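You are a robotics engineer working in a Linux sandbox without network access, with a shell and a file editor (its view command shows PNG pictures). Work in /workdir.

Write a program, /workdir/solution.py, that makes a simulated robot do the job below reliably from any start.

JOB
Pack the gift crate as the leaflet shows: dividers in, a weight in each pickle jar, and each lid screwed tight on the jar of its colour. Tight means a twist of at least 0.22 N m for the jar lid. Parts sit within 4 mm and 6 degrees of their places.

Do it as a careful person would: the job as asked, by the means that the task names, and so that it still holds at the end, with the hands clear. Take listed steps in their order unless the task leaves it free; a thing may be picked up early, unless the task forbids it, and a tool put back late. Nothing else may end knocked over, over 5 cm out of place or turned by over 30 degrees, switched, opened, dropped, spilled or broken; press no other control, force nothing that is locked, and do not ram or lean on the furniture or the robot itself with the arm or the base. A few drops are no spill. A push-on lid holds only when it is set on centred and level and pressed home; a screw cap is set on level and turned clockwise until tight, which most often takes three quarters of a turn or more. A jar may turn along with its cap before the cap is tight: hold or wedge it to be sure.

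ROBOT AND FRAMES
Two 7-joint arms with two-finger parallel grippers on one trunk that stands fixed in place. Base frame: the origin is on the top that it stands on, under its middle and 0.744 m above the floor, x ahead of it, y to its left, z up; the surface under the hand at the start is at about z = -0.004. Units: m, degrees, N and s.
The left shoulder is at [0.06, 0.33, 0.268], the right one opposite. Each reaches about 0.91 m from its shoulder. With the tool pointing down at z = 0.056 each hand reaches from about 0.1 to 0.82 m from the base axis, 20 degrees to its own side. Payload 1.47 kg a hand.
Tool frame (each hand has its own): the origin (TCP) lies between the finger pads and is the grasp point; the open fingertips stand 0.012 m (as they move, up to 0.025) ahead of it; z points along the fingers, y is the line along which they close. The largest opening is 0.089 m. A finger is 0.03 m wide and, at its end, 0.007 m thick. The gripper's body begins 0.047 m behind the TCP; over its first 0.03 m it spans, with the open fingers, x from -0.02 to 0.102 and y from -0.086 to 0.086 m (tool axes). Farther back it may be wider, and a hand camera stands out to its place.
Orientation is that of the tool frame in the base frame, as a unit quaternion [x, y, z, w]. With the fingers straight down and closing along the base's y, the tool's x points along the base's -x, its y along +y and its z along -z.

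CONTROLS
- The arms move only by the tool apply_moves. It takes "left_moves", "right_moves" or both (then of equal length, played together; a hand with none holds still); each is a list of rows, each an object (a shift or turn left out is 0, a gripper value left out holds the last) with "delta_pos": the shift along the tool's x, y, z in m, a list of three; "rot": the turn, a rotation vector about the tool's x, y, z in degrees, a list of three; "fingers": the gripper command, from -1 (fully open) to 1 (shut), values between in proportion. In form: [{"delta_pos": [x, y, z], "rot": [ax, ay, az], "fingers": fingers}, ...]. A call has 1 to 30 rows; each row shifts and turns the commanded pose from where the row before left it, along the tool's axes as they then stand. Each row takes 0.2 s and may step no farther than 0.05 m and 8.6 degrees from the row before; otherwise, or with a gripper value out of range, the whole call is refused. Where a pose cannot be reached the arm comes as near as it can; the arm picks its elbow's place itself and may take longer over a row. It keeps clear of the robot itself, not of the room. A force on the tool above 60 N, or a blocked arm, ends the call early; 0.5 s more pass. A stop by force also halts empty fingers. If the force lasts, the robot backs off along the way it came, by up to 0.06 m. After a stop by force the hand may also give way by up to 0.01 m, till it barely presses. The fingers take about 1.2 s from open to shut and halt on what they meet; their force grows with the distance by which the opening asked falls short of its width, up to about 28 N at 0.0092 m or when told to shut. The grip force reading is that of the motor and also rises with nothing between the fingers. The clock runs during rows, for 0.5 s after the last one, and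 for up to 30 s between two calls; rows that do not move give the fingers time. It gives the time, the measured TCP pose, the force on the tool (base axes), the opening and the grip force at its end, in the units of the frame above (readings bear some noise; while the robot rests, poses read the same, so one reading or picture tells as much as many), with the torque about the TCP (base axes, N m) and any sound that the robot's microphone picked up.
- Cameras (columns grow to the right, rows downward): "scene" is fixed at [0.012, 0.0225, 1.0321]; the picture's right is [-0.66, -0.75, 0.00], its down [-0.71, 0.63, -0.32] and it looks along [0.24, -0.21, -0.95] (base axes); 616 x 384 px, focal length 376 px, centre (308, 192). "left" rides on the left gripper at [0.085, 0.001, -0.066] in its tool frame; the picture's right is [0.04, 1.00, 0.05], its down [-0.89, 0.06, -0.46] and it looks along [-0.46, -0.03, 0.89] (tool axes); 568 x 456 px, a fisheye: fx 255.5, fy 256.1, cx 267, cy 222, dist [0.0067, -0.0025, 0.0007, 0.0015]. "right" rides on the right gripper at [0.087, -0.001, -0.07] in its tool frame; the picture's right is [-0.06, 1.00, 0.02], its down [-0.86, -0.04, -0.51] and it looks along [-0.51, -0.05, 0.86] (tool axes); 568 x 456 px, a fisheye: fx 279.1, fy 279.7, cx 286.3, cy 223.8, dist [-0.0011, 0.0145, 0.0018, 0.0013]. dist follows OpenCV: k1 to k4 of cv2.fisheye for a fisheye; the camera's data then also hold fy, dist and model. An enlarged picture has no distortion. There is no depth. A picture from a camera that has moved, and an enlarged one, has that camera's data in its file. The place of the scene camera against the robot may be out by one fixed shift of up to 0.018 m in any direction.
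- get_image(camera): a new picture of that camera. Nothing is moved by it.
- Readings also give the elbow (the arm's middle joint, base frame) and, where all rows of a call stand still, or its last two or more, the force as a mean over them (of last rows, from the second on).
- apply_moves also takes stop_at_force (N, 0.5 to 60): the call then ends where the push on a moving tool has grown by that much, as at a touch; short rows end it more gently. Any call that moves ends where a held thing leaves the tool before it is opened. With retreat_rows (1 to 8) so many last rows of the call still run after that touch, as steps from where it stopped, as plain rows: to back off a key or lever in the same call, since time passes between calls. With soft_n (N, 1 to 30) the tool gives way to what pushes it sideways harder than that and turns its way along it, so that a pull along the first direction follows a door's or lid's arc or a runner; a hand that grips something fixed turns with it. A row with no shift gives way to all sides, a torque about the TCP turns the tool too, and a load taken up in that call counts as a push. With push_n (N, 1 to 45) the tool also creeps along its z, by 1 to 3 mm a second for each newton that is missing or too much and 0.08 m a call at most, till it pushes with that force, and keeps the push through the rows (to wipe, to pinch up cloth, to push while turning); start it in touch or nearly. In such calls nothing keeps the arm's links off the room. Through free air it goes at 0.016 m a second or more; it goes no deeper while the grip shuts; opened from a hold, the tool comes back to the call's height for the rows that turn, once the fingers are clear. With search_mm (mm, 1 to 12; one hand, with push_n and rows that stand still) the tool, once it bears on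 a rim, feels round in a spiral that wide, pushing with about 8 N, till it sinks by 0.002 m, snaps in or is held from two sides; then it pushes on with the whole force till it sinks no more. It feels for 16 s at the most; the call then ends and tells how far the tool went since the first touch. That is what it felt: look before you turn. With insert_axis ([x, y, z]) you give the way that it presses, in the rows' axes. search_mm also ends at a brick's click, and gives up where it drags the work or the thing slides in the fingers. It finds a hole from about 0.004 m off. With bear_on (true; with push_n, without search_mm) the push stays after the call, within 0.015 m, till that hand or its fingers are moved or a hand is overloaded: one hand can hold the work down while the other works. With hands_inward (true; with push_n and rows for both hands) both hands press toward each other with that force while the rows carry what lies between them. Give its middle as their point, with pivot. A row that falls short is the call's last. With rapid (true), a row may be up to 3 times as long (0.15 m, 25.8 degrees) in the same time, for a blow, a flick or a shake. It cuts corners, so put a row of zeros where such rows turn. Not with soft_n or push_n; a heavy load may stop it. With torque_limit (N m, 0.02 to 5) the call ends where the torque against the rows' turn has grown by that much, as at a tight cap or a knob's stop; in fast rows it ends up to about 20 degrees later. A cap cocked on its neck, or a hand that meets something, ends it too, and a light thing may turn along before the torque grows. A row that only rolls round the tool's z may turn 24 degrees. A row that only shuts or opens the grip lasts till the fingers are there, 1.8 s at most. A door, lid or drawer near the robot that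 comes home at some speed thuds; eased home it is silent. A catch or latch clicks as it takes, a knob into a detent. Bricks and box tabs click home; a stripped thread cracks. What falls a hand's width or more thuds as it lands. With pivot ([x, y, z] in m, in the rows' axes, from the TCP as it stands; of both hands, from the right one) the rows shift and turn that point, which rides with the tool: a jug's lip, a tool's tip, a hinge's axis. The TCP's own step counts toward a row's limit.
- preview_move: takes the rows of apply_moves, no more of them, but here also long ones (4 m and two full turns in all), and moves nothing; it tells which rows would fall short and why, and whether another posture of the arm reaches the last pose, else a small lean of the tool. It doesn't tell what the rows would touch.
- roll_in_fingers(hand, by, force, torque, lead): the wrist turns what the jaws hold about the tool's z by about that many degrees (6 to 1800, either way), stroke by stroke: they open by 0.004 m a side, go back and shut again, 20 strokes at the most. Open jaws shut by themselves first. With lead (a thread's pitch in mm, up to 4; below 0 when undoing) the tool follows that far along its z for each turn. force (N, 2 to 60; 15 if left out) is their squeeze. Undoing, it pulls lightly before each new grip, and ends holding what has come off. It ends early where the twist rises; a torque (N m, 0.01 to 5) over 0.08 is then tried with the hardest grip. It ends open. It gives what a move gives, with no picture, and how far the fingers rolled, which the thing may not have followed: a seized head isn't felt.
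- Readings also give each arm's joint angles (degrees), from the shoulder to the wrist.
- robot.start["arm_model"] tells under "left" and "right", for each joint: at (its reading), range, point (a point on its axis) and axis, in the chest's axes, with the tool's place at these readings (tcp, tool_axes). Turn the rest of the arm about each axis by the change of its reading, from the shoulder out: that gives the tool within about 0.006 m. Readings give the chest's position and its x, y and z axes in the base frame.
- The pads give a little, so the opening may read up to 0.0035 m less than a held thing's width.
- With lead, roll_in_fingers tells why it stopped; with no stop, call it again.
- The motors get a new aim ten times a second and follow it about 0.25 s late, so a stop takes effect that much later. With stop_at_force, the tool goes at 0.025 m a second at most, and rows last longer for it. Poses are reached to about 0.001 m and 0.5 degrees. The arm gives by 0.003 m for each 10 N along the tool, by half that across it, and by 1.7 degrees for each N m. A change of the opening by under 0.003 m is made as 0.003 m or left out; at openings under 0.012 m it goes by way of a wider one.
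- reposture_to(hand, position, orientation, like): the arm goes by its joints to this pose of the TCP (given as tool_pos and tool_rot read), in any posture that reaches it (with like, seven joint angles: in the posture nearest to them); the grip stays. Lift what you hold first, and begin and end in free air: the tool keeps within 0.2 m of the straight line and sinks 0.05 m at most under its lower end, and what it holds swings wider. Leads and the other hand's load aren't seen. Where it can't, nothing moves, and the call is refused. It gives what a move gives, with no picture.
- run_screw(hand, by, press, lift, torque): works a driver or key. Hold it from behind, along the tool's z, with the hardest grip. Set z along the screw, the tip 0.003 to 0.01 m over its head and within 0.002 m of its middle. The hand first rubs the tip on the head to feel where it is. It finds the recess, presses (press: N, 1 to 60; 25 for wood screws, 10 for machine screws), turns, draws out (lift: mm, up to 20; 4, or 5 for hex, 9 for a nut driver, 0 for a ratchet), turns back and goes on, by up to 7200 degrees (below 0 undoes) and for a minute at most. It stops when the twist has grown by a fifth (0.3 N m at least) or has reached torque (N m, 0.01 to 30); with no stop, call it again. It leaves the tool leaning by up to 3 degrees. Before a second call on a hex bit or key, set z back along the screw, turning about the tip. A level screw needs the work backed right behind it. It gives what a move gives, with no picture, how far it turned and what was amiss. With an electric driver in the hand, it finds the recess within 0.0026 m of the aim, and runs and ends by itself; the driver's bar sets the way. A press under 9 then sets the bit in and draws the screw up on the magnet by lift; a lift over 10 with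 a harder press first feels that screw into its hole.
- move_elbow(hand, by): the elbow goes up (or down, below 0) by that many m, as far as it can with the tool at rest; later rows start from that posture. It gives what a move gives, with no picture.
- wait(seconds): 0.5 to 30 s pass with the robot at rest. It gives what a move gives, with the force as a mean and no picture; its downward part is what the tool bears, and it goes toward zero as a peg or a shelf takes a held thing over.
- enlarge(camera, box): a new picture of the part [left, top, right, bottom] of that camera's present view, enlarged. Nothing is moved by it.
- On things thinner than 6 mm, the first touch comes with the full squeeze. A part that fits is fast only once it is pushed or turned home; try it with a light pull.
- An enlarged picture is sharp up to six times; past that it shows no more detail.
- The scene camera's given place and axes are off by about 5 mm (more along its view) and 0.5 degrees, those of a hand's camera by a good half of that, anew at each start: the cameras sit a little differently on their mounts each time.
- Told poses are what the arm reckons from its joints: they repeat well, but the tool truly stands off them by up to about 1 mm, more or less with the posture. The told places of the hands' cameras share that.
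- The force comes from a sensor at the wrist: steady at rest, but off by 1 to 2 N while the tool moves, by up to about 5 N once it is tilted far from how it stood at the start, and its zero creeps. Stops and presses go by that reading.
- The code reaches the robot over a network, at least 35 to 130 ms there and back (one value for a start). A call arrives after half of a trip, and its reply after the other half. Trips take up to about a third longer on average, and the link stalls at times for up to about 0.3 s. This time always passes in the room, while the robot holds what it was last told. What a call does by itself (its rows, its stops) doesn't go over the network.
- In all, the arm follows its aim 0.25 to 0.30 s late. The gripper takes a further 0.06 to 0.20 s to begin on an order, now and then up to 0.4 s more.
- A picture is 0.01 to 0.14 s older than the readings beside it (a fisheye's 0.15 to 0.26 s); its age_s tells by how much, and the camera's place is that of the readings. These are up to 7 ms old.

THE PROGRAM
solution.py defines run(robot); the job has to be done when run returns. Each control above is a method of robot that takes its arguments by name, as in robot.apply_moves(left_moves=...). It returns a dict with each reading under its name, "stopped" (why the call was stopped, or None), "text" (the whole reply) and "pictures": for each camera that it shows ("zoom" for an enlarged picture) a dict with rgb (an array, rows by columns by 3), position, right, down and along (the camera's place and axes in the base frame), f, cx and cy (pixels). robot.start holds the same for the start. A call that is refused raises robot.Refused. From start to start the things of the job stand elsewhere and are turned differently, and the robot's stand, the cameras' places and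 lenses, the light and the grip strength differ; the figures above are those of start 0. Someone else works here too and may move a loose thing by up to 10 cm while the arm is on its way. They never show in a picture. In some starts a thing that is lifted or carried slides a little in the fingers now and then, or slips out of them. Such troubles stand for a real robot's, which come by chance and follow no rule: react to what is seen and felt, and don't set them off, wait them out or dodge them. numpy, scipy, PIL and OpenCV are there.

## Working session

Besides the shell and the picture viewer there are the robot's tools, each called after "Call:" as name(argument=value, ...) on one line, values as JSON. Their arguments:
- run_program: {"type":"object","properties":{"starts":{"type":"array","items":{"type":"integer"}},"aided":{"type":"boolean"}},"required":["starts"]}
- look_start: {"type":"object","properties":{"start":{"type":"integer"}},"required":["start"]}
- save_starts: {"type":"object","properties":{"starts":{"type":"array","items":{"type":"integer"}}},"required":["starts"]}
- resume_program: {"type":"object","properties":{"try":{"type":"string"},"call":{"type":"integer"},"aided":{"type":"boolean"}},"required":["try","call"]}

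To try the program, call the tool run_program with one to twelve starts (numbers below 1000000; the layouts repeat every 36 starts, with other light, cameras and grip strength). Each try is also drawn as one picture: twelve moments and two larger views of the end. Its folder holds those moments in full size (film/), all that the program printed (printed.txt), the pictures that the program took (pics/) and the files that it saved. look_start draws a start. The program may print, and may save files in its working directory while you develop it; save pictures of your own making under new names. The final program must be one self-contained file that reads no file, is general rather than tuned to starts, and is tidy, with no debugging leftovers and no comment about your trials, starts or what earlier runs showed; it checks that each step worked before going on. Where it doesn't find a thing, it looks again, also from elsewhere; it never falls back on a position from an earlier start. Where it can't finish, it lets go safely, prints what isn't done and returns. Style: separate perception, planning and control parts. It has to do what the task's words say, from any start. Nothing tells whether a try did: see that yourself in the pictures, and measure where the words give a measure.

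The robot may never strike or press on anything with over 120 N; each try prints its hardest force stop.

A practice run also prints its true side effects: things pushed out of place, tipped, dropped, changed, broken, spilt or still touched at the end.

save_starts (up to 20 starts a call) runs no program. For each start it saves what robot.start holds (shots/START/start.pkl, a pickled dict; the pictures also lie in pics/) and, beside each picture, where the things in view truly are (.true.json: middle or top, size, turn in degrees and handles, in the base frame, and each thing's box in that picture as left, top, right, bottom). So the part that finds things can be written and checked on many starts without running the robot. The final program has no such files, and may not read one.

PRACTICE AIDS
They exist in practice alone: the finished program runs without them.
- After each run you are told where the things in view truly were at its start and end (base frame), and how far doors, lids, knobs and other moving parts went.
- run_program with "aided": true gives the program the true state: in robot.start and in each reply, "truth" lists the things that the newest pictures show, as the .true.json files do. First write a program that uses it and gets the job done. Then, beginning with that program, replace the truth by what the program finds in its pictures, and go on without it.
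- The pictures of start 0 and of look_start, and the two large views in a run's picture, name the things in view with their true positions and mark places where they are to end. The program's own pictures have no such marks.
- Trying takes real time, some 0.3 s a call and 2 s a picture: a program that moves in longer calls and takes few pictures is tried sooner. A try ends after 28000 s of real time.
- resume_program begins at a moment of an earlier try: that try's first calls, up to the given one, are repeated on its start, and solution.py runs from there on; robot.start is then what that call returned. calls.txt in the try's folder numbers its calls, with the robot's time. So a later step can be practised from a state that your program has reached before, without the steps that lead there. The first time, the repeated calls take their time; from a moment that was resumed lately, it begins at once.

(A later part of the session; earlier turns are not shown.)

```bash
cd /workdir; cat dev/src/c3_parts.py dev/src/f_look.py
```

```text
# ======================================================================== perception: the loose parts

CRATE_HEIGHT = 44.5
HUES = {"red": 5.0, "yellow": 48.0, "green": 122.0, "purple": 275.0}


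def facing(outline, direction):
    """Adds to an outline the direction from whose side each of its points shows."""
    return np.concatenate([outline, np.broadcast_to(direction, outline[:, 0].shape)[:, None]], 1)


def around(outline, yaws):
    return np.concatenate([outline @ turn([0, 0, yaw]).T for yaw in yaws])


def foot_ring(radius, z):
    ring = circle(radius, z)
    return facing(ring, unit(ring[:, 0] * [1, 1, 0]))


@dataclass(eq=False)
class Shape:
    """A kind of thing. Its frame has the origin in the middle of its top."""
    name: str
    half: tuple                 # of its footprint, along x and y
    rounding: float             # of the footprint's corners
    height: float
    period: float = 0           # the turn after which it looks the same; 0 if it is round
    marker: np.ndarray = None   # a level outline by which it is spotted
    edges: np.ndarray = None    # all its edges, as facing() gives them
    paint: np.ndarray = None    # places that bear its colour, in the same form
    hue: float = None           # of a plate, which is spotted as a bar of that colour
    white: np.ndarray = None    # places that are white, by which the light's tint is told


@dataclass(eq=False)
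class Thing:
    shape: Shape
    pose: Pose
    colour: str = ""

    def __str__(self):
        return f"{self.colour} {self.shape.name}".strip()

    def at(self, pose):
        return Thing(self.shape, pose, self.colour)

    def distance(self, points):
        """How far points lie outside the thing's bulk; below 0 inside."""
        own, shape = self.pose.inverse()(points), self.shape
        corner = abs(own[..., :2]) - shape.half + shape.rounding
        aside = np.linalg.norm(np.maximum(corner, 0), axis=-1) + np.minimum(corner.max(-1), 0) - shape.rounding
        return np.maximum(aside, abs(own[..., 2] + shape.height / 2) - shape.height / 2)

    def shown(self, marks, view, screens):
        """Which of its marks face a view's camera and are hidden neither by the fingers nor by the screens."""
        shown = (unit(self.pose.inverse()(view.camera.p) - marks[:, 0]) * marks[:, 2]).sum(1) > 0.12
        rays = np.linspace(self.pose(marks[:, 0]), view.camera.p, 60)[1:]
        for screen in [*screens, *fingers(view.hand, view.opening)]:
            shown &= screen.distance(rays).min(0) > 1
        return shown


def overlap(part, other):
    """Whether a part would stand where another thing is."""
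    points = part.pose(np.outer(np.linspace(-0.4, 0.4, 9), (part.shape.half[0], 0, 0)))
    points[:, 2] = min(part.pose.p[2], other.pose.p[2] - 1) if other.shape.marker is None else other.pose.p[2] - 1
    return other.distance(points).min() < 0.3 * part.shape.half[1] + (12 if other.shape.name == "crate" and part.shape.hue else 0)


def fingers(hand, opening):
    shape = Shape("finger", (16, 5.5), 0, 50 + fingertip_lead(opening))
    return [Thing(shape, hand * Pose((0, side * (opening / 2 + 6.5), 50))) for side in (1, -1)]


def crate_shape(scale):
    rim = CRATE_OUTLINE * scale
    return Shape("crate", CRATE_HALF * scale, 0, CRATE_HEIGHT, 180, rim, facing(rim, UP))


def jar_shape(scale, height=82.5):
    def label_frame(half, top, bottom):
        frame = rectangle((bottom - top) * height / 2, half * scale, 23.2 * scale, count=8, inset=0.1)
        return frame[..., ::-1] - UP * (top + bottom) * height / 2

    def across_label(depth, half):
        return line((23.2 * scale, -half * scale, -depth * height), (23.2 * scale, half * scale, -depth * height), 8)

    rim = np.concatenate([circle(18.6 * scale), circle(16.5 * scale)])
    label = facing(np.concatenate([label_frame(14.1, 0.30, 0.605), label_frame(12.6, 0.38, 0.53)]), (1, 0, 0))
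    side = np.concatenate([label, facing(across_label(0.30, 14.1), UP)])
    paint = facing(np.concatenate([across_label(0.34, 13), across_label(0.57, 13)]), (1, 0, 0))
    white = facing(np.concatenate([across_label(depth, 13) for depth in (0.41, 0.44, 0.47, 0.50)]), (1, 0, 0))
    quarters = (0, 90, 180, 270)
    return Shape("jar", (23 * scale, 23 * scale), 5, height, 90, rim,
                 np.concatenate([facing(rim, UP), around(side, quarters)]), around(paint, quarters),
                 white=around(white, quarters))


def lid_shape(scale, height=14.5):
    radius = 21.4 * scale
    top = circle(radius, -0.5, 72)
    paint = np.concatenate([circle(share * radius, 0, 12) for share in (0.3, 0.6, 0.85)])
    return Shape("lid", (radius, radius), radius, height, 0, top,
                 np.concatenate([facing(top, UP), foot_ring(radius, -height)]), facing(paint, UP))


def weight_shape(scale, height=19.5):
    radius = 14.4 * scale
    disc, knob = circle(radius, 3.5 - height, 72), circle(6.4 * scale, -1.5, 24)
    paint = np.concatenate([circle(0.2 * radius, 0, 12), circle(0.75 * radius, 5 - height, 12)])
    return Shape("weight", (radius, radius), radius, height, 0, disc,
                 facing(np.concatenate([disc, knob]), UP), facing(paint, UP))


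def divider_shape(name, hue, length, thickness, height=46.5):
    x, y = length / 2, thickness / 2
    top = around(np.concatenate([line((-x, y, 0), (x, y, 0), 30, 0.02), line((x, -y, 0), (x, y, 0), 4, 0.35)]), (0, 180))
    face = np.concatenate([line((end, y, 0), (end, y, -height), 8) for end in (x, -x)]
                          + [line((-x, y, -height), (x, y, -height), 16)])
    paint = line((-x, 0, 0), (x, 0, 0), 60, 0.01)
    return Shape(name, (x, y), 0, height, 180, top,
                 np.concatenate([facing(top, UP), around(facing(face, (0, 1, 0)), (0, 180))]), facing(paint, UP), hue)


def make_shapes(scale):
    shapes = [jar_shape(scale), lid_shape(scale), weight_shape(scale),
              divider_shape("long divider", 22, 117.8 * scale, 3.6 * scale),
              divider_shape("short divider", 122, 106.7 * scale, 3.6 * scale)]
    return {shape.name: shape for shape in shapes}


def spot(views, shape, area, half, step, rises=(0,)):
    """Likely poses of a shape whose top is about level with the middle of an area, the likeliest first."""
    yaws = np.arange(0, shape.period, 90 * step / max(shape.half)) if shape.hue else [0]
    best = None
    for rise in rises:
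        plan = Plan(area.shifted(UP * (rise + shape.marker[0, 0, 2])), *half, step)
        edges = plan.blend(views, plan.edges)
        tint = shape.hue and plan.blend(views, lambda view: plan.tint(view, shape.hue))
        for yaw in yaws:
            scores = plan.match(edges, around(shape.marker, [yaw]))
            if shape.hue:
                bar, *flanks = (plan.mean(tint, around(shape.paint[:, 0] + (0, y, 0), [yaw])) for y in (0, 10, -10))
                scores *= 2 * np.maximum(2 * bar - sum(flanks), 0)
            layer = np.dstack(np.broadcast_arrays(scores, rise, yaw))
            best = layer if best is None else np.where(layer[..., :1] > best[..., :1], layer, best)
    peaks = (best[..., 0] == maximum_filter(best[..., 0], int(20 / step))) & (best[..., 0] > 0.25)
    found = sorted(zip(best[peaks].tolist(), plan.points[peaks].tolist()), reverse=True)
    return [(score, Pose.of(x, y, area.p[2] + rise, area.yaw + yaw)) for (score, rise, yaw), (x, y, _) in found]


def fit_thing(views, thing, spread, reaches, screens):
    """Fits a thing's pose, and with it a stretch of its height; screens(view) lists what may hide it."""
    shown = {view: thing.shown(thing.shape.edges, view, screens(view)) for view in views}

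    def outline_of(values, view):
        return Pose.of(*values[:6])(thing.shape.edges[:, :2] * [1, 1, values[6]])

    return fit_outline(views, outline_of, np.r_[thing.pose.numbers(), 1], np.r_[spread, 0.02], reaches, shown)


def paint_of(views, thing):
    """The hue and saturation of a thing's paint."""
    def colour(marks, percentile):
        samples = [view.colours_at(thing.pose(marks[:, 0]))[thing.shown(marks, view, ())] for view in views]
        return np.percentile(np.concatenate(samples + [np.ones((1, 3))]), percentile, axis=0)

    white = 255 if thing.shape.white is None else colour(thing.shape.white, 90) + 1
    hue, saturation, _ = cv2.cvtColor(np.float32([[colour(thing.shape.paint, 50) / white]]), cv2.COLOR_RGB2HSV)[0, 0]
    return hue, saturation


def colour_name(hue):
    return min(HUES, key=lambda name: abs(wrap(hue - HUES[name])))


def best_fit(views, things, spread, reaches, screens):
    return max((fit_thing(views, thing, spread, reaches, screens) for thing in things), key=lambda fit: fit.score)


def recognise(views, shape, place, screens):
    """The part that close views show near a place, or None. The first view is from above."""
    reach = max(shape.half) + 35
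    rough = [pose for _, pose in spot(views[:1], shape, Pose(place), (reach, reach), 1.2, (-12, -6, 0, 6))[:2]]
    if not rough:
        return None
    level = [5, 5, 10, 5 * bool(shape.period), 0, 0]
    if shape.hue:
        starts = [pose * Pose((x, y, 0)) for pose in rough for x in (-3, 3) for y in (-3, 0, 3)]
    elif shape.period:
        starts = [pose.at_height(place[2]) * Pose.of(0, 0, 0, yaw) for pose in rough for yaw in range(0, 90, 10)]
    else:
        starts = [pose.at_height(place[2] + rise) for pose in rough for rise in (-12, -6, 0, 6)]
    fit = best_fit(views, [Thing(shape, pose) for pose in starts], level, (5, 2.5, 1.2), screens)
    fit = fit_thing(views, Thing(shape, fit.pose), level, (3, 1.5, 0.8), screens)
    if not shape.period:
        starts = [Pose.of(*rough[0].p[:2], place[2] - 6, 0, *(tilt * toward(way))[:2])
                  for tilt in (15, 35) for way in range(0, 360, 60)]
        offset = shape.marker[0, 0] * UP
        things = [Thing(shape, pose.shifted(offset) * Pose(-offset)) for pose in starts]
        tilted = best_fit(views, things, [5, 5, 10, 0, 20, 20], (7, 4, 2, 1), screens)
        if tilted.score > fit.score + 0.08 and tilted.pose.tilt > 5:
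            fit = tilted
    hue, saturation = paint_of(views, Thing(shape, fit.pose))
    log("recognise", shape.name, fit.values, fit.support, hue, saturation)  # DEV
    suits = saturation < 0.4 if shape.name == "weight" else saturation > 0.15
    if shape.hue:
        suits &= abs(wrap(hue - shape.hue)) < 45
    if fit.score < 0.6 or fit.support.min() < 0.4 or not suits:
        return None
    return Thing(shape, fit.pose, colour_name(hue) if shape.name in ("jar", "lid") else "")


def fit_held(view, held, play=1.0):
    """Fits a part's pose in the hand's frame; play is how far it may have slid along the pads."""
    shown = {view: held.at(view.hand * held.pose).shown(held.shape.edges, view, ())}
    spread = [play, 0.5, play, bool(held.shape.period), 0.5, 1]

    def outline_of(values, _):
        return (view.hand * Pose.of(*values[:6]))(held.shape.edges[:, :2])

    return fit_outline([view], outline_of, held.pose.numbers(), spread, (2.5, 1.2, 0.7), shown)


def slide_since(before, view, held):
    """How far a held part has slid since an earlier fit, where a view shows that clearly."""
    if fit_held(view, held.at(before.pose), 0.3).score < before.score - 0.28:
        fit = max((fit_held(view, held.at(before.pose.shifted((x, 0, z))), 2.5)
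                   for x, z in itertools.product((-4, 0, 4), (-7, -3, 0, 3, 7))), key=lambda fit: fit.score)
        if fit.score > before.score - 0.12:
            return (fit.pose.p - before.pose.p) * [1, 0, 1]
    return np.zeros(3)


def track_crate(views, crate, scale, screens):
    """Fits the crate where it was, and where it may have been pushed to."""
    _, pushed, _ = spot_crate(views[0], crate.pose.p, 130, crate.pose.yaw + np.arange(-15, 16, 1.5), [scale], 1.2)
    return best_fit(views, [crate, crate.at(pushed)], [3, 3, 1, 2, 0, 0], (2.5, 1.2, 0.7), screens)


# ======================================================================== control: looking about

COUNTS = {"lid": 4, "weight": 4, "short divider": 1, "long divider": 1, "jar": 4}
LOOKOUTS = [(400, -100), (400, 150), (400, -400), (400, 400), (550, -250), (550, 250), (300, 0), (350, -650), (350, 650)]
CALIBRATION_VIEWS = [(-125, 0, 200), (-125, 25, 200), (-60, 0, 280), (0, 0, 190), (60, 0, 280), (125, 0, 200),
                     (125, 25, 200)]   # roll, lean and the camera's height


class Workplace:
    """Looks about with the hands' cameras and keeps track of what is where."""

    def __init__(self, robot):
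        self.all_arms = [Arm(robot, "left"), Arm(robot, "right")]
        self.arms = self.all_arms   # those that reach the crate
        self.arm = None             # the one that is out; the other waits aside
        self.crate = self.board = self.scale = self.shapes = None
        self.bench = Pose(UP * 20)  # on the board, where the crate stood at first
        self.fixtures, self.loose, self.packed = [], [], []
        self.failed = {arm: [] for arm in self.arms}   # the grasps that did not work in this step

    @property
    def ground(self):
        return self.bench.p[2]

    def obstacles(self, but=None):
        return [thing for thing in [self.crate, *self.fixtures, *self.loose, *self.packed] if thing is not but]

    def park(self, arm):
        arm.move(arm.aim.at_height(max(arm.aim.p[2], 200)))
        arm.unwind()
        arm.go(Pose.of(*(arm.shoulder + 380 * toward(50 * arm.sign))[:2], 280, 50 * arm.sign))
        arm.straighten()

    def use(self, arm):
        if self.arm not in (None, arm):
            self.park(self.arm)
        self.arm = arm
        return arm

    def travel(self, goal):
        """Moves the arm that is out, and what it holds, over everything that stands on the board."""
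        arm = self.arm
        clear = self.ground + 140 + (arm.held.shape.height - 10 if arm.held else 0)
        if arm.aim.p[2] < clear - 2:
            arm.go(arm.aim.at_height(clear), 20)
        arm.go(goal.at_height(max(goal.p[2], clear)), 25 if arm.held else 35)
        if goal.p[2] < clear:
            arm.go(goal, 20)
        elif goal.p[2] > clear + 50 and not arm.held:
            arm.straighten()

    def watch(self, target, height, aside=0.0, yaw=None, arms=None):
        """Brings the nearest arm's camera over a point; tells whether one gets there."""
        for arm in sorted(arms or self.arms, key=lambda arm: flat_distance(arm.shoulder, target) - 60 * (arm is self.arm)):
            hand = vantage(arm.shoulder, arm.lens, target, height, aside,
                           bearing(target - arm.shoulder) if yaw is None else yaw)
            if hand:
                self.use(arm)
                self.travel(hand)
                return True
        return False

    def find_crate(self, lookouts, arms):
        for x, y in lookouts:
            if not self.watch(np.array([x, y, 50.0]), 330, 30, 0, arms):
                continue
            score, pose, scale = spot_crate(self.arm.look(), (x - 30, y, 50), 280, range(-88, 92, 4),
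                                            np.arange(0.96, 1.22, 0.04), 2.5)
            log("crate wide", score, pose.numbers(), scale)  # DEV
            if score > 0.42 and self.watch(pose.p, 230, 30, None, arms):
                score, pose, scale = spot_crate(self.arm.look_closely(pose.p, 115), pose.p, 125,
                                                pose.yaw + np.arange(-6, 7, 1.5), np.arange(0.94, 1.25, 0.015), 1.2)
                log("crate close", score, pose.numbers(), scale)  # DEV
                if score > 0.5:
                    return pose, scale
        raise Trouble("the crate was not found")

    def calibrate(self, crate, scale):
        """Views the crate from all sides, to measure it and how each camera sits on its hand."""
        by_distance = sorted(self.all_arms, key=lambda arm: flat_distance(arm.shoulder, crate.p))
        self.arms = by_distance[:1] + [arm for arm in by_distance[1:] if flat_distance(arm.shoulder, crate.p) < 640]
        fits = []
        for arm in self.arms:
            self.use(arm)
            views = []
            for roll, lean, height in CALIBRATION_VIEWS:
                yaw = bearing(crate.p - arm.shoulder) + roll
                eye = crate.p + UP * height + toward(yaw) * (-10 if lean else 50)
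                arm.move(Pose.of(*eye, yaw) * Pose(R=turn([0, -lean, 0])) * Pose(-arm.lens.p))
                views.append(arm.look_closely(crate.p, 100))
            fit, arm.mount = fit_crate_and_mount(views, crate, scale)
            log("calibrated", arm.side, fit.values, fit.support)  # DEV
            if fit.score < 0.7:
                raise Trouble("the views of the crate do not agree")
            fits.append(fit.values)
        values = np.mean(fits, 0)
        self.scale = values[6]
        self.shapes = make_shapes(self.scale)
        self.crate = Thing(crate_shape(self.scale), Pose.of(*values[:4]))
        self.bench = self.crate.pose.shifted(-UP * CRATE_HEIGHT)
        self.fixtures = [Thing(Shape("table", (2000, 2000), 0, 100), Pose(UP * (self.ground - 12)))]
        self.fixtures += [Thing(Shape("arm", (75, 75), 75, 350), Pose(arm.shoulder + UP * 70)) for arm in self.all_arms]

    def face_leaflet(self, along, height):
        """Leans the hand so that its camera faces the leaflet's slope, that far to the left of the crate."""
        middle = self.bench((70, along, height))
        arm = self.use(min(self.arms, key=lambda arm: flat_distance(arm.shoulder, middle) - 150 * (arm is self.arm)))
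        side = np.copysign(90, wrap(bearing(middle - arm.shoulder) - self.bench.yaw))
        arm.move(Pose(middle, self.bench.R) * Pose.of(0, 0, 0, side, 0, -30) * Pose((130, 0, 0) - arm.lens.p))

    def read_leaflet(self):
        """The colours of the jars in the order of their steps, each with its cell."""
        for along, height in ((20, 400), (-80, 360), (120, 360), (20, 320)):
            self.face_leaflet(along, height)
            clearness, plan, cells = read_plan(self.arm.look(), leaflet_plane(self.crate.pose))
            log("plan", clearness, cells)  # DEV
            if clearness < 0.33:
                continue
            self.face_leaflet(self.bench.inverse()(plan.p)[1] + 80, height)
            badges = [plan * Pose((*badge, 0)) for badge in BADGES]
            clearness, order = read_order([self.arm.look_closely(badge.p, 40) for badge in badges], badges)
            log("order", clearness, [CELLS.index(cells[c]) for c in order])  # DEV
            if clearness > 0.08:
                self.fixtures.append(Thing(Shape("leaflet", (215, 155), 0, 30), plan * Pose((-125, 108, 3))))
                return {colour: cells[colour] for colour in order}
        raise Trouble("the leaflet could not be read")

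    def survey(self, widen=0):
        """Looks the board over and notes where parts seem to be; widen shifts the views and admits weaker hints."""
        views = []
        stations = [(x + 35 * widen * np.sign(x), y * (1 + widen / 8)) for x, ys in
                    ((115, (0, 130, 260, 390, -130, -260, -390)), (-55, (80, 200, 330, -80, -200, -330))) for y in ys]
        first = self.arm.sign
        for x, y in sorted(stations, key=lambda s: (s[1] * first < 0, s[0] < 0, abs(s[1]) * np.sign(s[0]))):
            if self.watch(self.bench((x, y, 0)), 335, 0, self.bench.yaw):
                views.append(self.arm.look())
        if not self.board:
            self.board = find_board(views, self.bench)
            self.fixtures.append(self.board)
        self.loose = []
        for name, count in COUNTS.items():
            missing = count - sum(part.shape.name == name for part in self.packed)
            if not missing:
                continue
            shape, room = self.shapes[name], len(self.loose) + missing + 2 * widen
            area = self.bench * Pose((20, 0, shape.height))
            rises = (0,) if shape.hue else (-12, -8, -4, 0, 4)
            for score, pose in spot(views, shape, area, (260 + 40 * widen, 480 + 50 * widen), 1.5, rises):
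                others = [self.crate, *self.loose, *(thing for thing in self.fixtures if thing.shape.name in ("arm", "leaflet"))]
                if len(self.loose) < room and not any(overlap(Thing(shape, pose), other) for other in others):
                    self.loose.append(Thing(shape, pose))
                    log("hint", name, score, pose.numbers()[:4])  # DEV
                    if name == "lid":
                        above = min(views, key=lambda view: flat_distance(view.camera.p, pose.p))
                        self.loose[-1].colour = colour_name(paint_of([above], self.loose[-1])[0])

    def handy_arms(self, place):
        """The arms that can take a part at a place from straight above and have not failed to twice."""
        arms = [arm for arm in self.arms if len(self.failed[arm]) < 2 and flat_distance(arm.shoulder, place) < 690]
        if min(flat_distance(arm.shoulder, place) for arm in self.all_arms) < 195:
            return arms
        return [arm for arm in arms if 235 < flat_distance(arm.shoulder, place) < 600] or arms

    def inspect(self, hint):
        """Takes two close looks at where a part seems to be, and corrects the notes. Gives the part or None."""
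        shape, views = hint.shape, []
        place = hint.pose.at_height(self.ground + shape.height).p
        self.loose.remove(hint)
        yaw = self.bench.yaw + wrap(hint.pose.yaw + 90 - self.bench.yaw, 180) if shape.hue else None
        height = max(215 - shape.height, 160)
        for aside in (0, 85):
            if not self.watch(place, height, aside, yaw, [self.arm] if views else self.handy_arms(place)):
                return None
            views.append(self.arm.look_closely(place - UP * shape.height / 4, 1.1 * max(shape.half) + 25))
        part = recognise(views, shape, place, self.screens)
        if not part or overlap(part, self.crate):
            return None
        self.loose = [other for other in self.loose if not overlap(part, other)] + [part]
        return part

    def find(self, name, colour=""):
        """A loose part, freshly measured."""
        for widen in (None, 0, 1):
            if widen is not None:
                self.survey(widen)
            hints = [hint for hint in self.loose if hint.shape.name == name and (hint.colour in ("", colour) or widen)]
            for hint in sorted(hints, key=lambda hint: (hint.colour != colour, flat_distance(hint.pose.p, self.arm.shoulder))):
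                part = hint in self.loose and self.inspect(hint)
                if part and part.colour == colour:
                    return part
        raise LookupError(f"no {colour} {name} was found")

    def screens(self, view, but=None):
        """What may hide a thing in the crate from a view."""
        held = [self.arm.held.at(view.hand * self.arm.held.pose)] if self.arm.held else []
        return [thing for thing in [self.crate, *self.packed, *held] if thing is not but]

    def shift_crate(self, pose):
        change = pose * self.crate.pose.inverse()
        for thing in [self.crate, *self.packed]:
            thing.pose = change * thing.pose

    def view_crate(self, hover):
        """Views the crate from a hand's pose given in its frame and from beside that, and notes where it stands."""
        for _ in range(3):
            views, before = [], self.crate.pose
            for back in (65, 0):
                self.travel((before * hover).shifted(-back * toward((before * hover).yaw)))
                views.append(self.arm.look_closely(before((0, 0, 15)), 105))
            fit = track_crate(views, self.crate, self.scale, lambda view: self.screens(view, self.crate))
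            log("crate", fit.values[:4], fit.support, true("gift crate", before.p))  # DEV
            if fit.score < 0.6:
                self.shift_crate(self.find_crate([before.p[:2]], [self.arm])[0].at_height(before.p[2]))
                continue
            self.shift_crate(fit.pose)
            if flat_distance(fit.pose.p, before.p) < 10:
                return views
        raise Trouble("the crate does not show clearly")
```

```bash
cd /workdir; cat dev/src/c4_leaflet.py dev/src/d1_reach.py dev/src/d2_grasp.py dev/src/d3_steps.py; cat dev/build.sh dev/spy.py dev/resume.py dev/ed.py
```

```text
# ======================================================================== perception: leaflet and board

CELLS = [(1, 1), (1, -1), (-1, 1), (-1, -1)]   # signs along the crate's x (away from the robot) and y (left)
PLAN_PITCH = 30.5                              # between the discs of the plan "from above"
BADGES = [(78, 213), (-238, 123), (-134, 123), (-30, 123)]   # of steps 4 to 7: right of and above the plan


def leaflet_plane(crate):
    """The slope on which the leaflet leans behind the crate; x runs to the reader's right, y up."""
    return crate * Pose.of(290, 40, 80, 0, 0, -52) * Pose.of(0, 0, 0, -90)


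def read_plan(view, plane):
    """Finds the plan's four discs. Gives how clear they are, the plan's pose and each colour's cell."""
    sheet = Plan(plane, 330, 220, 1.5)
    disc = np.concatenate([circle(radius, count=4 * radius)[:, 0] for radius in (3, 6, 9)])
    covers = {}
    for name, hue in HUES.items():
        tint = sheet.tint(view, hue)
        for far, left in CELLS:
            covers[name, (far, left)] = sheet.mean(tint, disc + np.array([-left, far, 0]) * PLAN_PITCH / 2)
    readings = []
    for names in itertools.permutations(HUES):
        shares = np.array([covers[pair] for pair in zip(names, CELLS)])
        score, place = sheet.best(np.maximum(shares, 0).prod(0) ** 0.25)
        readings.append((score, Pose(place, plane.R), dict(zip(names, CELLS))))
    return max(readings, key=lambda reading: reading[0])


def read_order(views, badges):
    """Reads a view of each jar step's badge. Gives how clear the faintest is and their colours in order."""
    dot = np.concatenate([circle(radius, count=8)[:, 0] for radius in (1.5, 3)])
    windows = [Plan(badge, 19, 19, 0.7) for badge in badges]
    shares = np.array([[window.mean(window.tint(view, hue), dot).max() for hue in HUES.values()]
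                       for view, window in zip(views, windows)])
    steps, colours = linear_sum_assignment(shares, maximize=True)
    return shares[steps, colours].min(), [list(HUES)[colour] for colour in colours]


def find_board(views, bench):
    """The wooden board, given a pose on its top that is square with it."""
    plan = Plan(bench, 300, 520, 2.0)
    wood = plan.blend(views, lambda view: plan.tint(view, 42))
    rows, columns = np.array(wood.shape) // 2
    ends = []
    for profile, middle in ((np.median(wood[rows - 110:rows + 110], 0), columns),
                            (np.median(wood[:, columns - 55:columns + 55], 1), rows)):
        bare = np.r_[True, profile[1:-1] < 0.3 * np.median(profile[middle - 55:middle + 55]), True]
        ends.append((-np.argmax(bare[middle::-1]) * plan.step, np.argmax(bare[middle:]) * plan.step))
    return Thing(Shape("board", np.ptp(ends, 1) / 2, 0, 12), plan.frame * Pose((*np.mean(ends, 1), 0)))


# ======================================================================== planning

WRIST_HEIGHT, WRIST_OFFSET = 247.0, 76.0   # the wrist's centre: above the TCP and beside the hand's axis
WRIST_RANGE = (152.0, 630.0)               # its distance from the shoulder, folded and stretched
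ROLL_RANGE = 140.0                         # the hand's roll either way, well inside the joint's limit


def roll_of(shoulder, hand):
    """The hand's turn from the attitude in which its camera points away from the shoulder."""
    return wrap(hand.yaw - bearing(hand.p - shoulder))


def in_reach(shoulder, hand):
    outward = hand((0, 0, WRIST_HEIGHT)) - shoulder
    axis = hand.R[:, 2]
    span = np.linalg.norm(outward - WRIST_OFFSET * unit(outward - axis * (outward @ axis)))
    return WRIST_RANGE[0] < span < WRIST_RANGE[1] and abs(roll_of(shoulder, hand)) <= ROLL_RANGE


def path(shoulder, start, goal, stride):
    """Poses from start to goal, swinging round the shoulder and never rolling through the wrist's limit."""
    def polar(hand):
        _, _, z, _, tilt_x, tilt_y = hand.numbers()
        return np.array([flat_distance(hand.p, shoulder), bearing(hand.p - shoulder), z,
                         roll_of(shoulder, hand), tilt_x, tilt_y])

    first, change = polar(start), polar(goal) - polar(start)
    length = np.linalg.norm([change[0], np.radians(change[1]) * (first[0] + max(change[0], 0)), change[2]])
    angle = np.linalg.norm([change[1] + change[3], change[4], change[5]])
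    count = int(max(length / stride, angle / 7.5)) + 1
    steps = np.r_[0.3, 0.7, np.ones(count - 2), 0.7, 0.3] if count > 2 else np.ones(count)
    poses = []
    for share in np.cumsum(steps) / count:
        radius, out, z, roll, tilt_x, tilt_y = first + share * change
        x, y, _ = shoulder + radius * toward(out)
        poses.append(Pose.of(x, y, z, out + roll, tilt_x, tilt_y))
    return poses


def vantage(shoulder, lens, target, height, aside, yaw):
    """A hand's pose with the camera that high above a target and that far beside it, or as near as it gets."""
    outward = toward(bearing(target - shoulder))
    changes = itertools.product(range(-240, 241, 20), range(-180, 180, 15))
    for shift, roll in sorted(changes, key=lambda change: abs(change[0]) + abs(change[1]) / 8):
        hand = Pose.of(*(target + UP * height + shift * outward), yaw + roll) * Pose((aside, 0, 0) - lens.p)
        x, y, _ = (hand.inverse()(target) - lens.p) / height
        if (-0.75 < x < 0.05 and abs(y) < 0.6 and flat_distance(hand.p, shoulder) > 215
                and in_reach(shoulder, hand)):
            return hand
    return None


def hand_points(opening):
    """Points on the hand's outside: fingers, their ribs, the knuckles and the body with the camera."""
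    def block(xs, ys, zs):
        return [(x, side * y, z) for x, y, z, side in itertools.product(xs, ys, zs, (1, -1))]

    pad, tip = opening / 2, -fingertip_lead(opening)
    return np.array(block(np.linspace(-16, 16, 5), (pad, pad + 6.5), (tip, tip + 10, tip + 25))
                    + block((-8, 0, 8), [pad + 10.5], (tip + 7, tip + 25))
                    + block((-20, 0, 20), (pad + 10, pad + 25), (17, 32))
                    + block(np.linspace(-35, 102, 7), np.linspace(0, max(pad + 42, 62), 4), (47, 100)))


def clearance(hand, points, obstacles):
    points = hand(points)
    return min(obstacle.distance(points).min() for obstacle in obstacles)


@dataclass
class Grip:
    """The ways in which a kind of part may be taken; the first of each list is liked best."""
    share: float     # of the footprint's width, at the place that is gripped
    depths: tuple    # of the fingertips below its top
    room: float      # the depth at which a fingertip would meet its shoulder or the ground
    offsets: tuple   # of the fingers along its x
    leans: tuple     # of the hand against its axis


LET_GO = 5.0   # how far the fingers open to let go
LEANS = (0, 10, -10, 20, -20, 30, -30)
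GRIPS = {"long divider": Grip(1.0, (20, 14, 8), 40, (0, 15, -15, 30, -30), (0,)),
         "short divider": Grip(1.0, (20, 14, 8), 40, (26, -26, 33, -33), (0,)),
         "jar": Grip(0.81, (15,), 18, (0,), LEANS),
         "weight": Grip(0.445, (6,), 12, (0,), LEANS),
         "lid": Grip(1.0, (8,), 13, (0,), LEANS)}


@dataclass
class Grasp:
    cost: float
    hand: Pose
    width: float
    opening: float


def plan_grasp(shoulder, part, obstacles, failed):
    """The best way for one arm to take a part, unlike the hand's poses that failed; or None."""
    grip = GRIPS[part.shape.name]
    width = 2 * part.shape.half[1] * grip.share
    outlines = {margin: hand_points(width + 2 * margin) for margin in (6, 3.5)}
    grasps = []
    for yaw, lean, depth, offset in itertools.product(range(0, 360, 180 if part.shape.hue else 15),
                                                      grip.leans, grip.depths, grip.offsets):
        sunk = min(depth, grip.room - 16 * abs(np.sin(np.radians(lean))))
        hand = (part.pose * Pose.of(offset, 0, -sunk, yaw) * Pose(R=turn([0, lean, 0]))
                * Pose(UP * fingertip_lead(width)))
        if not all(in_reach(shoulder, hand.shifted(UP * rise)) for rise in (0, 100)):
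            continue
        liking = (abs(lean) + hand.tilt / 5 + abs(roll_of(shoulder, hand)) / 30 + (grip.depths[0] - depth) / 2
                  + abs(offset) / 10 + 5 * (offset * toward(yaw)[0] > 0)
                  + 8 * sum(abs(wrap(hand.yaw - other.yaw)) < 50 for other in failed))
        for margin, points in outlines.items():
            gap = clearance(hand, points, obstacles)
            if gap > 1:
                grasps.append(Grasp(liking - margin + 30 / min(gap, 10), hand, width, width + 2 * margin))
    return min(grasps, key=lambda grasp: grasp.cost, default=None)


def plan_turn(shoulder, held, opening, seat, obstacles):
    """Which of the equally good turns about a seat's axis suits the arm best, or None."""
    points, turns = hand_points(opening + LET_GO), []
    for yaw in range(0, 360, held.shape.period or 90):
        hand = seat * Pose.of(0, 0, 0, yaw) * held.pose.inverse()
        if all(in_reach(shoulder, hand.shifted(UP * rise)) for rise in (0, 100)):
            turns.append((abs(roll_of(shoulder, hand)) / 30 - 4 * min(clearance(hand, points, obstacles), 5), yaw))
    return min(turns)[1] if turns else None


def plan_rest(shoulder, held, opening, bench, obstacles):
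    """The hand's pose that stands the held part upright on the freest spot beside the crate."""
    standing = [thing for thing in obstacles if thing.shape.marker is not None]
    spots = [bench * Pose((x, side * y, held.shape.height))
             for x, y, side in itertools.product((-70, -35, 0, 35, 70, 105), (150, 190, 230, 270), (1, -1))]

    def room(spot):
        return min(thing.distance(spot.at_height(thing.pose.p[2]).p) for thing in standing) - flat_distance(spot.p, shoulder) / 20

    for spot in sorted(spots, key=room, reverse=True):
        yaw = plan_turn(shoulder, held, opening, spot, obstacles)
        if yaw is not None and 270 < flat_distance(spot.p, shoulder) < 620:
            return spot * Pose.of(0, 0, 0, yaw) * held.pose.inverse()
    raise Trouble(f"there is no place to stand the {held}")


CELL_OFFSET = 25.9      # of a cell's middle from the crate's, at unit scale
DIVIDER_RISE, JAR_RISE = 5.7, 44.0                       # of their tops over the crate's rim
WEIGHT_RISE, LID_ON_THREAD, LID_HOME = -1.0, 8.0, 3.5    # of their tops over the jar's rim


@dataclass
class Step:
    name: str      # of the part
    colour: str    # of the part, where that matters
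    jar: str       # the colour of the jar that takes the part; "" where the crate takes it
    seat: Pose     # in the frame of what takes it

    def __str__(self):
        return f"{self.colour} {self.name}".strip() + (f" for the {self.jar} jar" if self.jar else "")


def plan_steps(cells, scale):
    """The leaflet's steps; cells gives the jars' colours in their order, each with its cell."""
    steps = [Step("long divider", "", "", Pose.of(0, 0, DIVIDER_RISE, 90)),
             Step("short divider", "", "", Pose.of(0, 0, DIVIDER_RISE, 0))]
    steps += [Step("jar", colour, "", Pose.of(*np.multiply(cell, CELL_OFFSET * scale), JAR_RISE))
              for colour, cell in cells.items()]
    steps += [Step("weight", "", colour, Pose(UP * WEIGHT_RISE)) for colour in cells]
    return steps + [Step("lid", colour, colour, Pose(UP * LID_ON_THREAD)) for colour in cells]


#!/bin/sh
# build.sh [extra files] -> dev build with spy ; build.sh final -> tidy build
cd /workdir/dev
if [ "$1" = final ]; then cat src/*.py | grep -v '# DEV' > ../solution.py; else cat src/*.py "$@" spy.py > ../solution.py; fi
python3 -m py_compile ../solution.py && wc -l ../solution.py


# ---------------------------------------------------------------- development only
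import pickle, time, traceback
np.set_printoptions(suppress=True, linewidth=250, precision=2)
_L = open('log.txt', 'w'); _S = {'n': 0, 't': 0, 'truth': [], 'pics': [], 'calls': []}
def _f(x):
    if isinstance(x, Pose): x = x.numbers()
    if isinstance(x, np.ndarray): return '[' + ' '.join('%.2f' % v if abs(v) < 10 else '%.1f' % v for v in x.ravel()) + ']'
    return '%.2f' % x if isinstance(x, (float, np.floating)) else str(x)
def log(*a):
    _L.write('%d t%.0f p%d ' % (_S['n'], _S['t'], len(_S['pics'])) + ' '.join(map(_f, a)) + '\n'); _L.flush()
def true(name, p):
    c = [t for t in _S['truth'] if t['name'].endswith(name)]
    if not c: return None
    t = min(c, key=lambda t: flat_distance(np.array(t['centre']) * 1e3, p))
    return 'TRUE %s %s top %.0f yaw %s tilt %s' % (t['name'].split()[0], np.array(t['centre'][:2]) * 1e3, t['foot_top_z'][1] * 1e3, t['yaw'], t['tilt'])
class Spy:
    def __init__(s, r): s.r = r; s.Refused = r.Refused; s.start = r.start
    def __getattr__(s, n):
        def f(**k):
            r = getattr(s.r, n)(**k); _S['n'] += 1; _S['t'] = r.get('t', _S['t'])
            if r.get('truth'): _S['truth'] = r['truth']
            if n in ('get_image', 'enlarge'):
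                p = dict(list(r['pictures'].values())[0]); p['rgb'] = cv2.imencode('.jpg', np.asarray(p['rgb'])[..., ::-1], [1, 98])[1]; _S['pics'].append(p)
            elif n != 'wait':
                side = 'left' if 'left_moves' in k or k.get('hand') == 'left' else 'right'
                o = {a: b for a, b in k.items() if not a.endswith('moves') and a not in ('position', 'orientation', 'like')}
                extra = [l for l in r['text'].split('\n') if l.strip() and not l.startswith(('left', 'right', 'chest', 't:', 'stopped'))]
                log('  >', side[0], n[:5], len(k.get(side + '_moves', [])), o or '', np.array(r[side + '_tool_pos']) * 1e3, 'F', np.array(r[side + '_wrist_force']), 'M', np.array(r[side + '_wrist_torque']), 'w', r[side + '_opening'] * 1e3, (r['stopped'] or '').replace('; the commanded pose is now the measured one', ''), extra or '')
            return r
        return f
def _plain(x):
    if isinstance(x, View): return ('View', x.serial, x.camera.numbers() if False else (x.camera.p, x.camera.R), (x.hand.p, x.hand.R), x.opening)
    if isinstance(x, Fit): return ('Fit', x.values, x.support)
    if isinstance(x, Pose): return ('Pose', x.p, x.R)
    if isinstance(x, Shape): return ('Shape', x.name, x.half, x.rounding, x.height)
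    if isinstance(x, Thing): return ('Thing', _plain(x.shape), _plain(x.pose), x.colour)
    if isinstance(x, (list, tuple)): return [_plain(y) for y in x]
    return None if callable(x) else x
_vi = View.__init__
def _vinit(s, *a, **k): _vi(s, *a, **k); s.serial = len(_S['pics']) - 1
View.__init__ = _vinit
def _record(name):
    g = globals().get(name)
    def f(*a):
        _S['calls'].append((name, _S['n'], _plain(a), _S['truth'])); return g(*a)
    if g: globals()[name] = f
for _n in ('recognise', 'find_board', 'read_plan', 'read_order', 'slide_since', 'track_crate', 'fit_crate_and_mount'): _record(_n)
import io, base64, zlib
_S['states'] = {}
class _P(pickle.Pickler):
    def persistent_id(s, x):
        if isinstance(x, Spy): return 'robot'
        if isinstance(x, type) and x.__module__ == Pose.__module__ and x.__name__ in globals(): return x.__name__
        if isinstance(x, np.ndarray) and x.size > 1e5 or isinstance(x, dict) and 'text' in x: return 'none'
def _load(blob, robot):
    u = pickle.Unpickler(io.BytesIO(zlib.decompress(base64.b64decode(blob))))
    u.persistent_load = lambda k: robot if k == 'robot' else None if k == 'none' else globals()[k]
    p = u.load()
    for a in p.all_arms: a.reply = robot.start; a.__dict__.setdefault('flex', -GIVE * UP)
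    p.shapes = make_shapes(p.scale)
    for t in [*p.loose, *p.packed, *(a.held for a in p.all_arms if a.held)]: t.shape = p.shapes[t.shape.name]
    return p
def snapshot(p, tag):
    b = io.BytesIO(); _P(b, 2).dump(p); _S['scale'] = p.scale
    _S['states'][_S['n']] = (tag, base64.b64encode(zlib.compress(b.getvalue())).decode())
_place = Packer.place
def _placed(s, step):
    snapshot(s, str(step)); log('STEP', step); return _place(s, step)
Packer.place = _placed
_run = run
def run(robot):
    t = time.time()
    try: _run(Spy(robot))
    except Exception: print(traceback.format_exc()[-130:]); log(traceback.format_exc())
    finally:
        log('END real', time.time() - t, 'cpu', time.process_time()); pickle.dump(_S, open('rec.pkl', 'wb'))
"""resume.py RUN [call [body.py]]"""
import sys,pickle,os
S=pickle.load(open(f'/workdir/runs/{sys.argv[1]}/rec.pkl','rb'))['states']
if len(sys.argv)<3: print({k:v[0] for k,v in S.items()}); sys.exit()
n=int(sys.argv[2]); body=open('/workdir/dev/'+sys.argv[3]).read() if len(sys.argv)>3 else 'def body(p): p.work()\n'
open('/workdir/dev/_r.py','w').write('\n\n%s\ndef run(robot):\n    _S["n"] = %d\n    body(_load(%r, robot))\n'%(body,n,S[n][1]))
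os.system('/workdir/dev/build.sh _r.py')
def _p(f): return '/workdir/dev/src/'+f
def sub(f,a,b):
    s=open(_p(f)).read(); assert s.count(a)>=1,(f,a); open(_p(f),'w').write(s.replace(a,b))
def cut(f,a,b,new):
    s=open(_p(f)).read(); i=s.index(a); j=s.index(b,i) if b else len(s); open(_p(f),'w').write(s[:i]+new+s[j:])
```

```bash
cd /workdir; cat dev/lg; cat dev/rep.py; ls runs | tail -15
```

```text
#!/bin/sh
# lg RUN PATTERN [width] [from] [to]
awk -v a=${4:-0} -v b=${5:-99999} '$1+0>=a && $1+0<=b' /workdir/runs/$1/log.txt | grep -E "$2" | sed -E "s/ t[0-9]+ p/ p/; s/'insert_axis': \[[^]]*\]//; s/the force on the tool changed.*/FORCE/; s/stopped in row/row/; s/ \((left|right) hand\)//; s/'stop_at_force'/sf/; s/ apply//" | cut -c1-${3:-150}
import re,glob,sys
for f in sorted(glob.glob(f'/workdir/runs/{sys.argv[1]}*/log.txt'),key=lambda f:int(re.search(r'start(\d+)',f).group(1))):
    out=[];c=0;hint=False
    for l in open(f):
        m=re.match(r'(\d+) t\d+ p(\d+) (\w+) ?(.*)',l)
        if not m: continue
        n,p,k,r=m.groups()
        if k=='caught': c+=1
        elif k=='in':
            if c>1: out.append('%s x%d'%(r.split(' [')[0],c))
            c=0
        elif k in('TROUBLE','SLIP'): out.append('%s %s %s'%(n,k[0],r.replace('the ','').replace(' has to be taken straight from above',' relay').replace(' slipped out of fingers','')[:70])); c=0
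        elif k=='slid': out.append('slid '+r.split(']')[0]+']')
        elif k=='tight': v=eval(r[r.index('['):r.index(']')+1]); out.append('T%s/%d/%d'%(r.split()[0],sum(x>8 for x in v),v[-1]))
        elif k=='hint' and not hint and int(n)>140: out.append('survey')
        hint=k=='hint'
    print(re.search(r'start(\d+)',f).group(1),'|'.join(out))
015_start0
016_start10
016_start7
017_start7
018_start7
019_start1
019_start11
019_start12
019_start13
019_start16
019_start19
019_start22
019_start27
019_start31
019_start35
```

```bash
cd /workdir; dev/lg 019_start16 'STEP|TROUBLE|slid|tight|seated' 130 | tail -14; python3 dev/resume.py 019_start16
```

```text
504 p115 STEP weight for the green jar
545 p125 STEP weight for the yellow jar
586 p135 STEP weight for the red jar
629 p145 STEP purple lid for the purple jar
667 p153 seated [-0.47 0.69 0.94 0.06 -0.03 0.11]
710 p153 tight 18 [0, 7, 24, 25, 46] [-0.10 -0.60 16.1]
720 p155 STEP green lid for the green jar
758 p163 seated [-0.23 0.25 0.79 -0.12 0.09 -0.08]
801 p163 tight 18 [0, 25, 25, 25, 66] [1.00 -2.40 19.8]
811 p165 STEP yellow lid for the yellow jar
849 p173 seated [0.41 -0.57 0.64 0.12 -0.23 -0.14]
890 p173 TROUBLE the fingers did not shut on the lid
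890 p173 STEP yellow lid for the yellow jar
    snapshot(s, str(step)); log('STEP', step); return _place(s, step)
{116: 'long divider', 166: 'short divider', 216: 'purple jar', 289: 'green jar', 335: 'yellow jar', 385: 'red jar', 431: 'weight for the purple jar', 451: 'weight for the purple jar', 504: 'weight for the green jar', 545: 'weight for the yellow jar', 586: 'weight for the red jar', 629: 'purple lid for the purple jar', 720: 'green lid for the green jar', 811: 'yellow lid for the yellow jar', 890: 'yellow lid for the yellow jar'}
```

```bash
cd /workdir; dev/lg 019_start16 '.' 170 826 892 | grep -v screw | awk 'NR<=26 || NR>=55'
```

```text
827 p169 still there [0.33 -0.33 -0.03] 0.98 TRUE jar [513. 340.] top 18 yaw 114.0 tilt 0
828 p169   > l 12 {sf: 5.0} [513.0 339.0 38.9] F [-0.40 0.20 0.20] M [-0.06 -0.07 -0.02] w 59.70  
829 p169   > l 3 {sf: 5.0} [512.3 339.1 34.2] F [-0.40 0.20 0.20] M [-0.06 -0.08 -0.03] w 59.70  
830 p169   > l 3  [512.4 339.0 34.3] F [-0.50 0.10 0.30] M [-0.05 -0.09 -0.03] w 47.90  
830 p169 shut 0.53 0.56 -15.49
832 p170 held [0.85 -0.44 -15.4 -0.00 -0.07 -1.02] 0.94 [512.4 339.0 34.3 0.00 0.00 0.11] TRUE jar [513. 339.] top 18 yaw 114.0 tilt 0
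833 p170   > l 7  [513.0 338.6 58.9] F [-0.70 0.40 -0.20] M [-0.08 -0.12 -0.02] w 47.90  
834 p170   > l 7  [512.3 339.1 148.1] F [-0.60 0.20 -0.40] M [-0.06 -0.10 -0.03] w 47.90  
835 p170   > l 22  [236.0 39.8 181.4] F [-0.40 0.20 -0.60] M [-0.06 -0.08 -0.03] w 47.90  
838 p171   > l 5  [301.4 30.4 182.4] F [-0.60 0.60 -0.40] M [-0.13 -0.10 -0.02] w 47.90  
840 p172 crate [325.6 -1.71 48.3 -7.57] [0.96 0.83] TRUE gift [326.  -2.] top 48 yaw -98.0 tilt 0
840 p172 jar [301.1 30.7 93.5 -7.34] [0.32 -0.17 1.18 0.23] [0.57 0.77] TRUE mango [301.  31.] top 93 yaw 82.0 tilt 0
842 p173 steady yellow lid [0.00 0.00 0.00] [301.0 30.2 182.5 -7.57 0.11 -0.01] TRUE jar [302.  30.] top 166 yaw 109.0 tilt 0
843 p173   > l 12 {sf: 5.0} [300.7 30.3 141.9] F [-0.60 0.30 -0.70] M [-0.08 -0.10 -0.02] w 47.90  
844 p173   > l 4 {sf: 5.0} [301.2 30.5 129.9] F [-0.10 0.50 -0.20] M [-0.11 -0.03 -0.02] w 47.90  
845 p173   > l 10 {sf: 3.5} [300.8 30.7 119.6] F [-0.70 0.00 -0.30] M [-0.03 -0.12 -0.02] w 47.90  
845 p173 in yellow lid [0.00 0.00 0.00 0.00 0.00 0.00] [0.25 -0.09 -0.36 0.01 -0.23 -0.14]
846 p173   > l 11 {sf: 4} [300.8 30.4 117.7] F [-0.40 0.20 -0.10] M [-0.05 -0.09 -0.03] w 47.90 row 5: FORCE
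847 p173   > l 2  [300.8 30.3 117.6] F [-1.10 0.40 2.20] M [0.01 -0.08 -0.02] w 47.90  
848 p173   > l 2  [300.9 30.0 117.6] F [-1.60 0.70 4.30] M [0.12 -0.07 -0.01] w 47.90  
849 p173   > l 1  [300.9 30.2 117.6] F [-0.40 0.20 0.20] M [0.01 -0.11 -0.03] w 47.90  
849 p173 seated [0.41 -0.57 0.64 0.12 -0.23 -0.14]
850 p173   > l 3  [300.9 30.3 117.6] F [-0.60 0.30 -0.40] M [-0.09 -0.11 -0.03] w 52.00  
851 p173   > l 5 {sf: 3.5} [301.2 30.1 117.2] F [-0.60 1.20 1.20] M [-0.14 -0.06 -0.03] w 52.00 row 5: FORCE
852 p173   > l 7  [301.2 30.1 119.1] F [0.10 -0.30 2.30] M [-0.08 -0.11 -0.02] w 47.90  
853 p173   > l 9 {'torque_limit': 0.25} [301.4 29.7 118.7] F [-1.10 2.30 13.9] M [0.01 -0.07 0.00] w 47.90  
882 p173   > l 11  [301.4 29.6 118.0] F [-1.40 1.10 1.90] M [-0.07 -0.12 -0.01] w 47.90  
883 p173   > l 9 {'torque_limit': 0.25} [301.3 30.2 117.8] F [0.10 -0.50 8.10] M [0.00 -0.14 0.01] w 47.90  
884 p173   > l 11  [301.5 30.1 117.6] F [-0.90 0.70 0.10] M [-0.09 -0.13 -0.02] w 47.60  
885 p173   > l 9 {'torque_limit': 0.25} [301.3 30.3 117.3] F [-0.30 -0.30 7.80] M [0.03 -0.17 0.02] w 47.60  
886 p173   > l 11  [302.6 32.2 123.6] F [-4.30 12.7 17.2] M [-0.14 -0.07 0.02] w 16.80  
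887 p173   > l 1  [303.6 28.4 122.9] F [-2.00 12.4 23.9] M [-0.01 -0.15 0.01] w 14.50  
888 p173   > l 3  [303.5 28.2 122.7] F [-1.00 0.60 -0.50] M [-0.12 -0.16 -0.01] w 51.20  
889 p173   > l 7  [299.8 27.7 135.9] F [-0.70 0.60 -0.40] M [-0.12 -0.12 -0.02] w 51.20  
890 p173   > l 2  [301.2 30.2 142.9] F [-0.80 0.50 -0.50] M [-0.10 -0.14 -0.02] w 51.20  
890 p173 TROUBLE the fingers did not shut on the lid
890 p173 STEP yellow lid for the yellow jar
891 p173   > l 10  [247.2 101.8 150.9] F [-0.80 0.10 0.00] M [-0.04 -0.14 -0.01] w 51.20  
```

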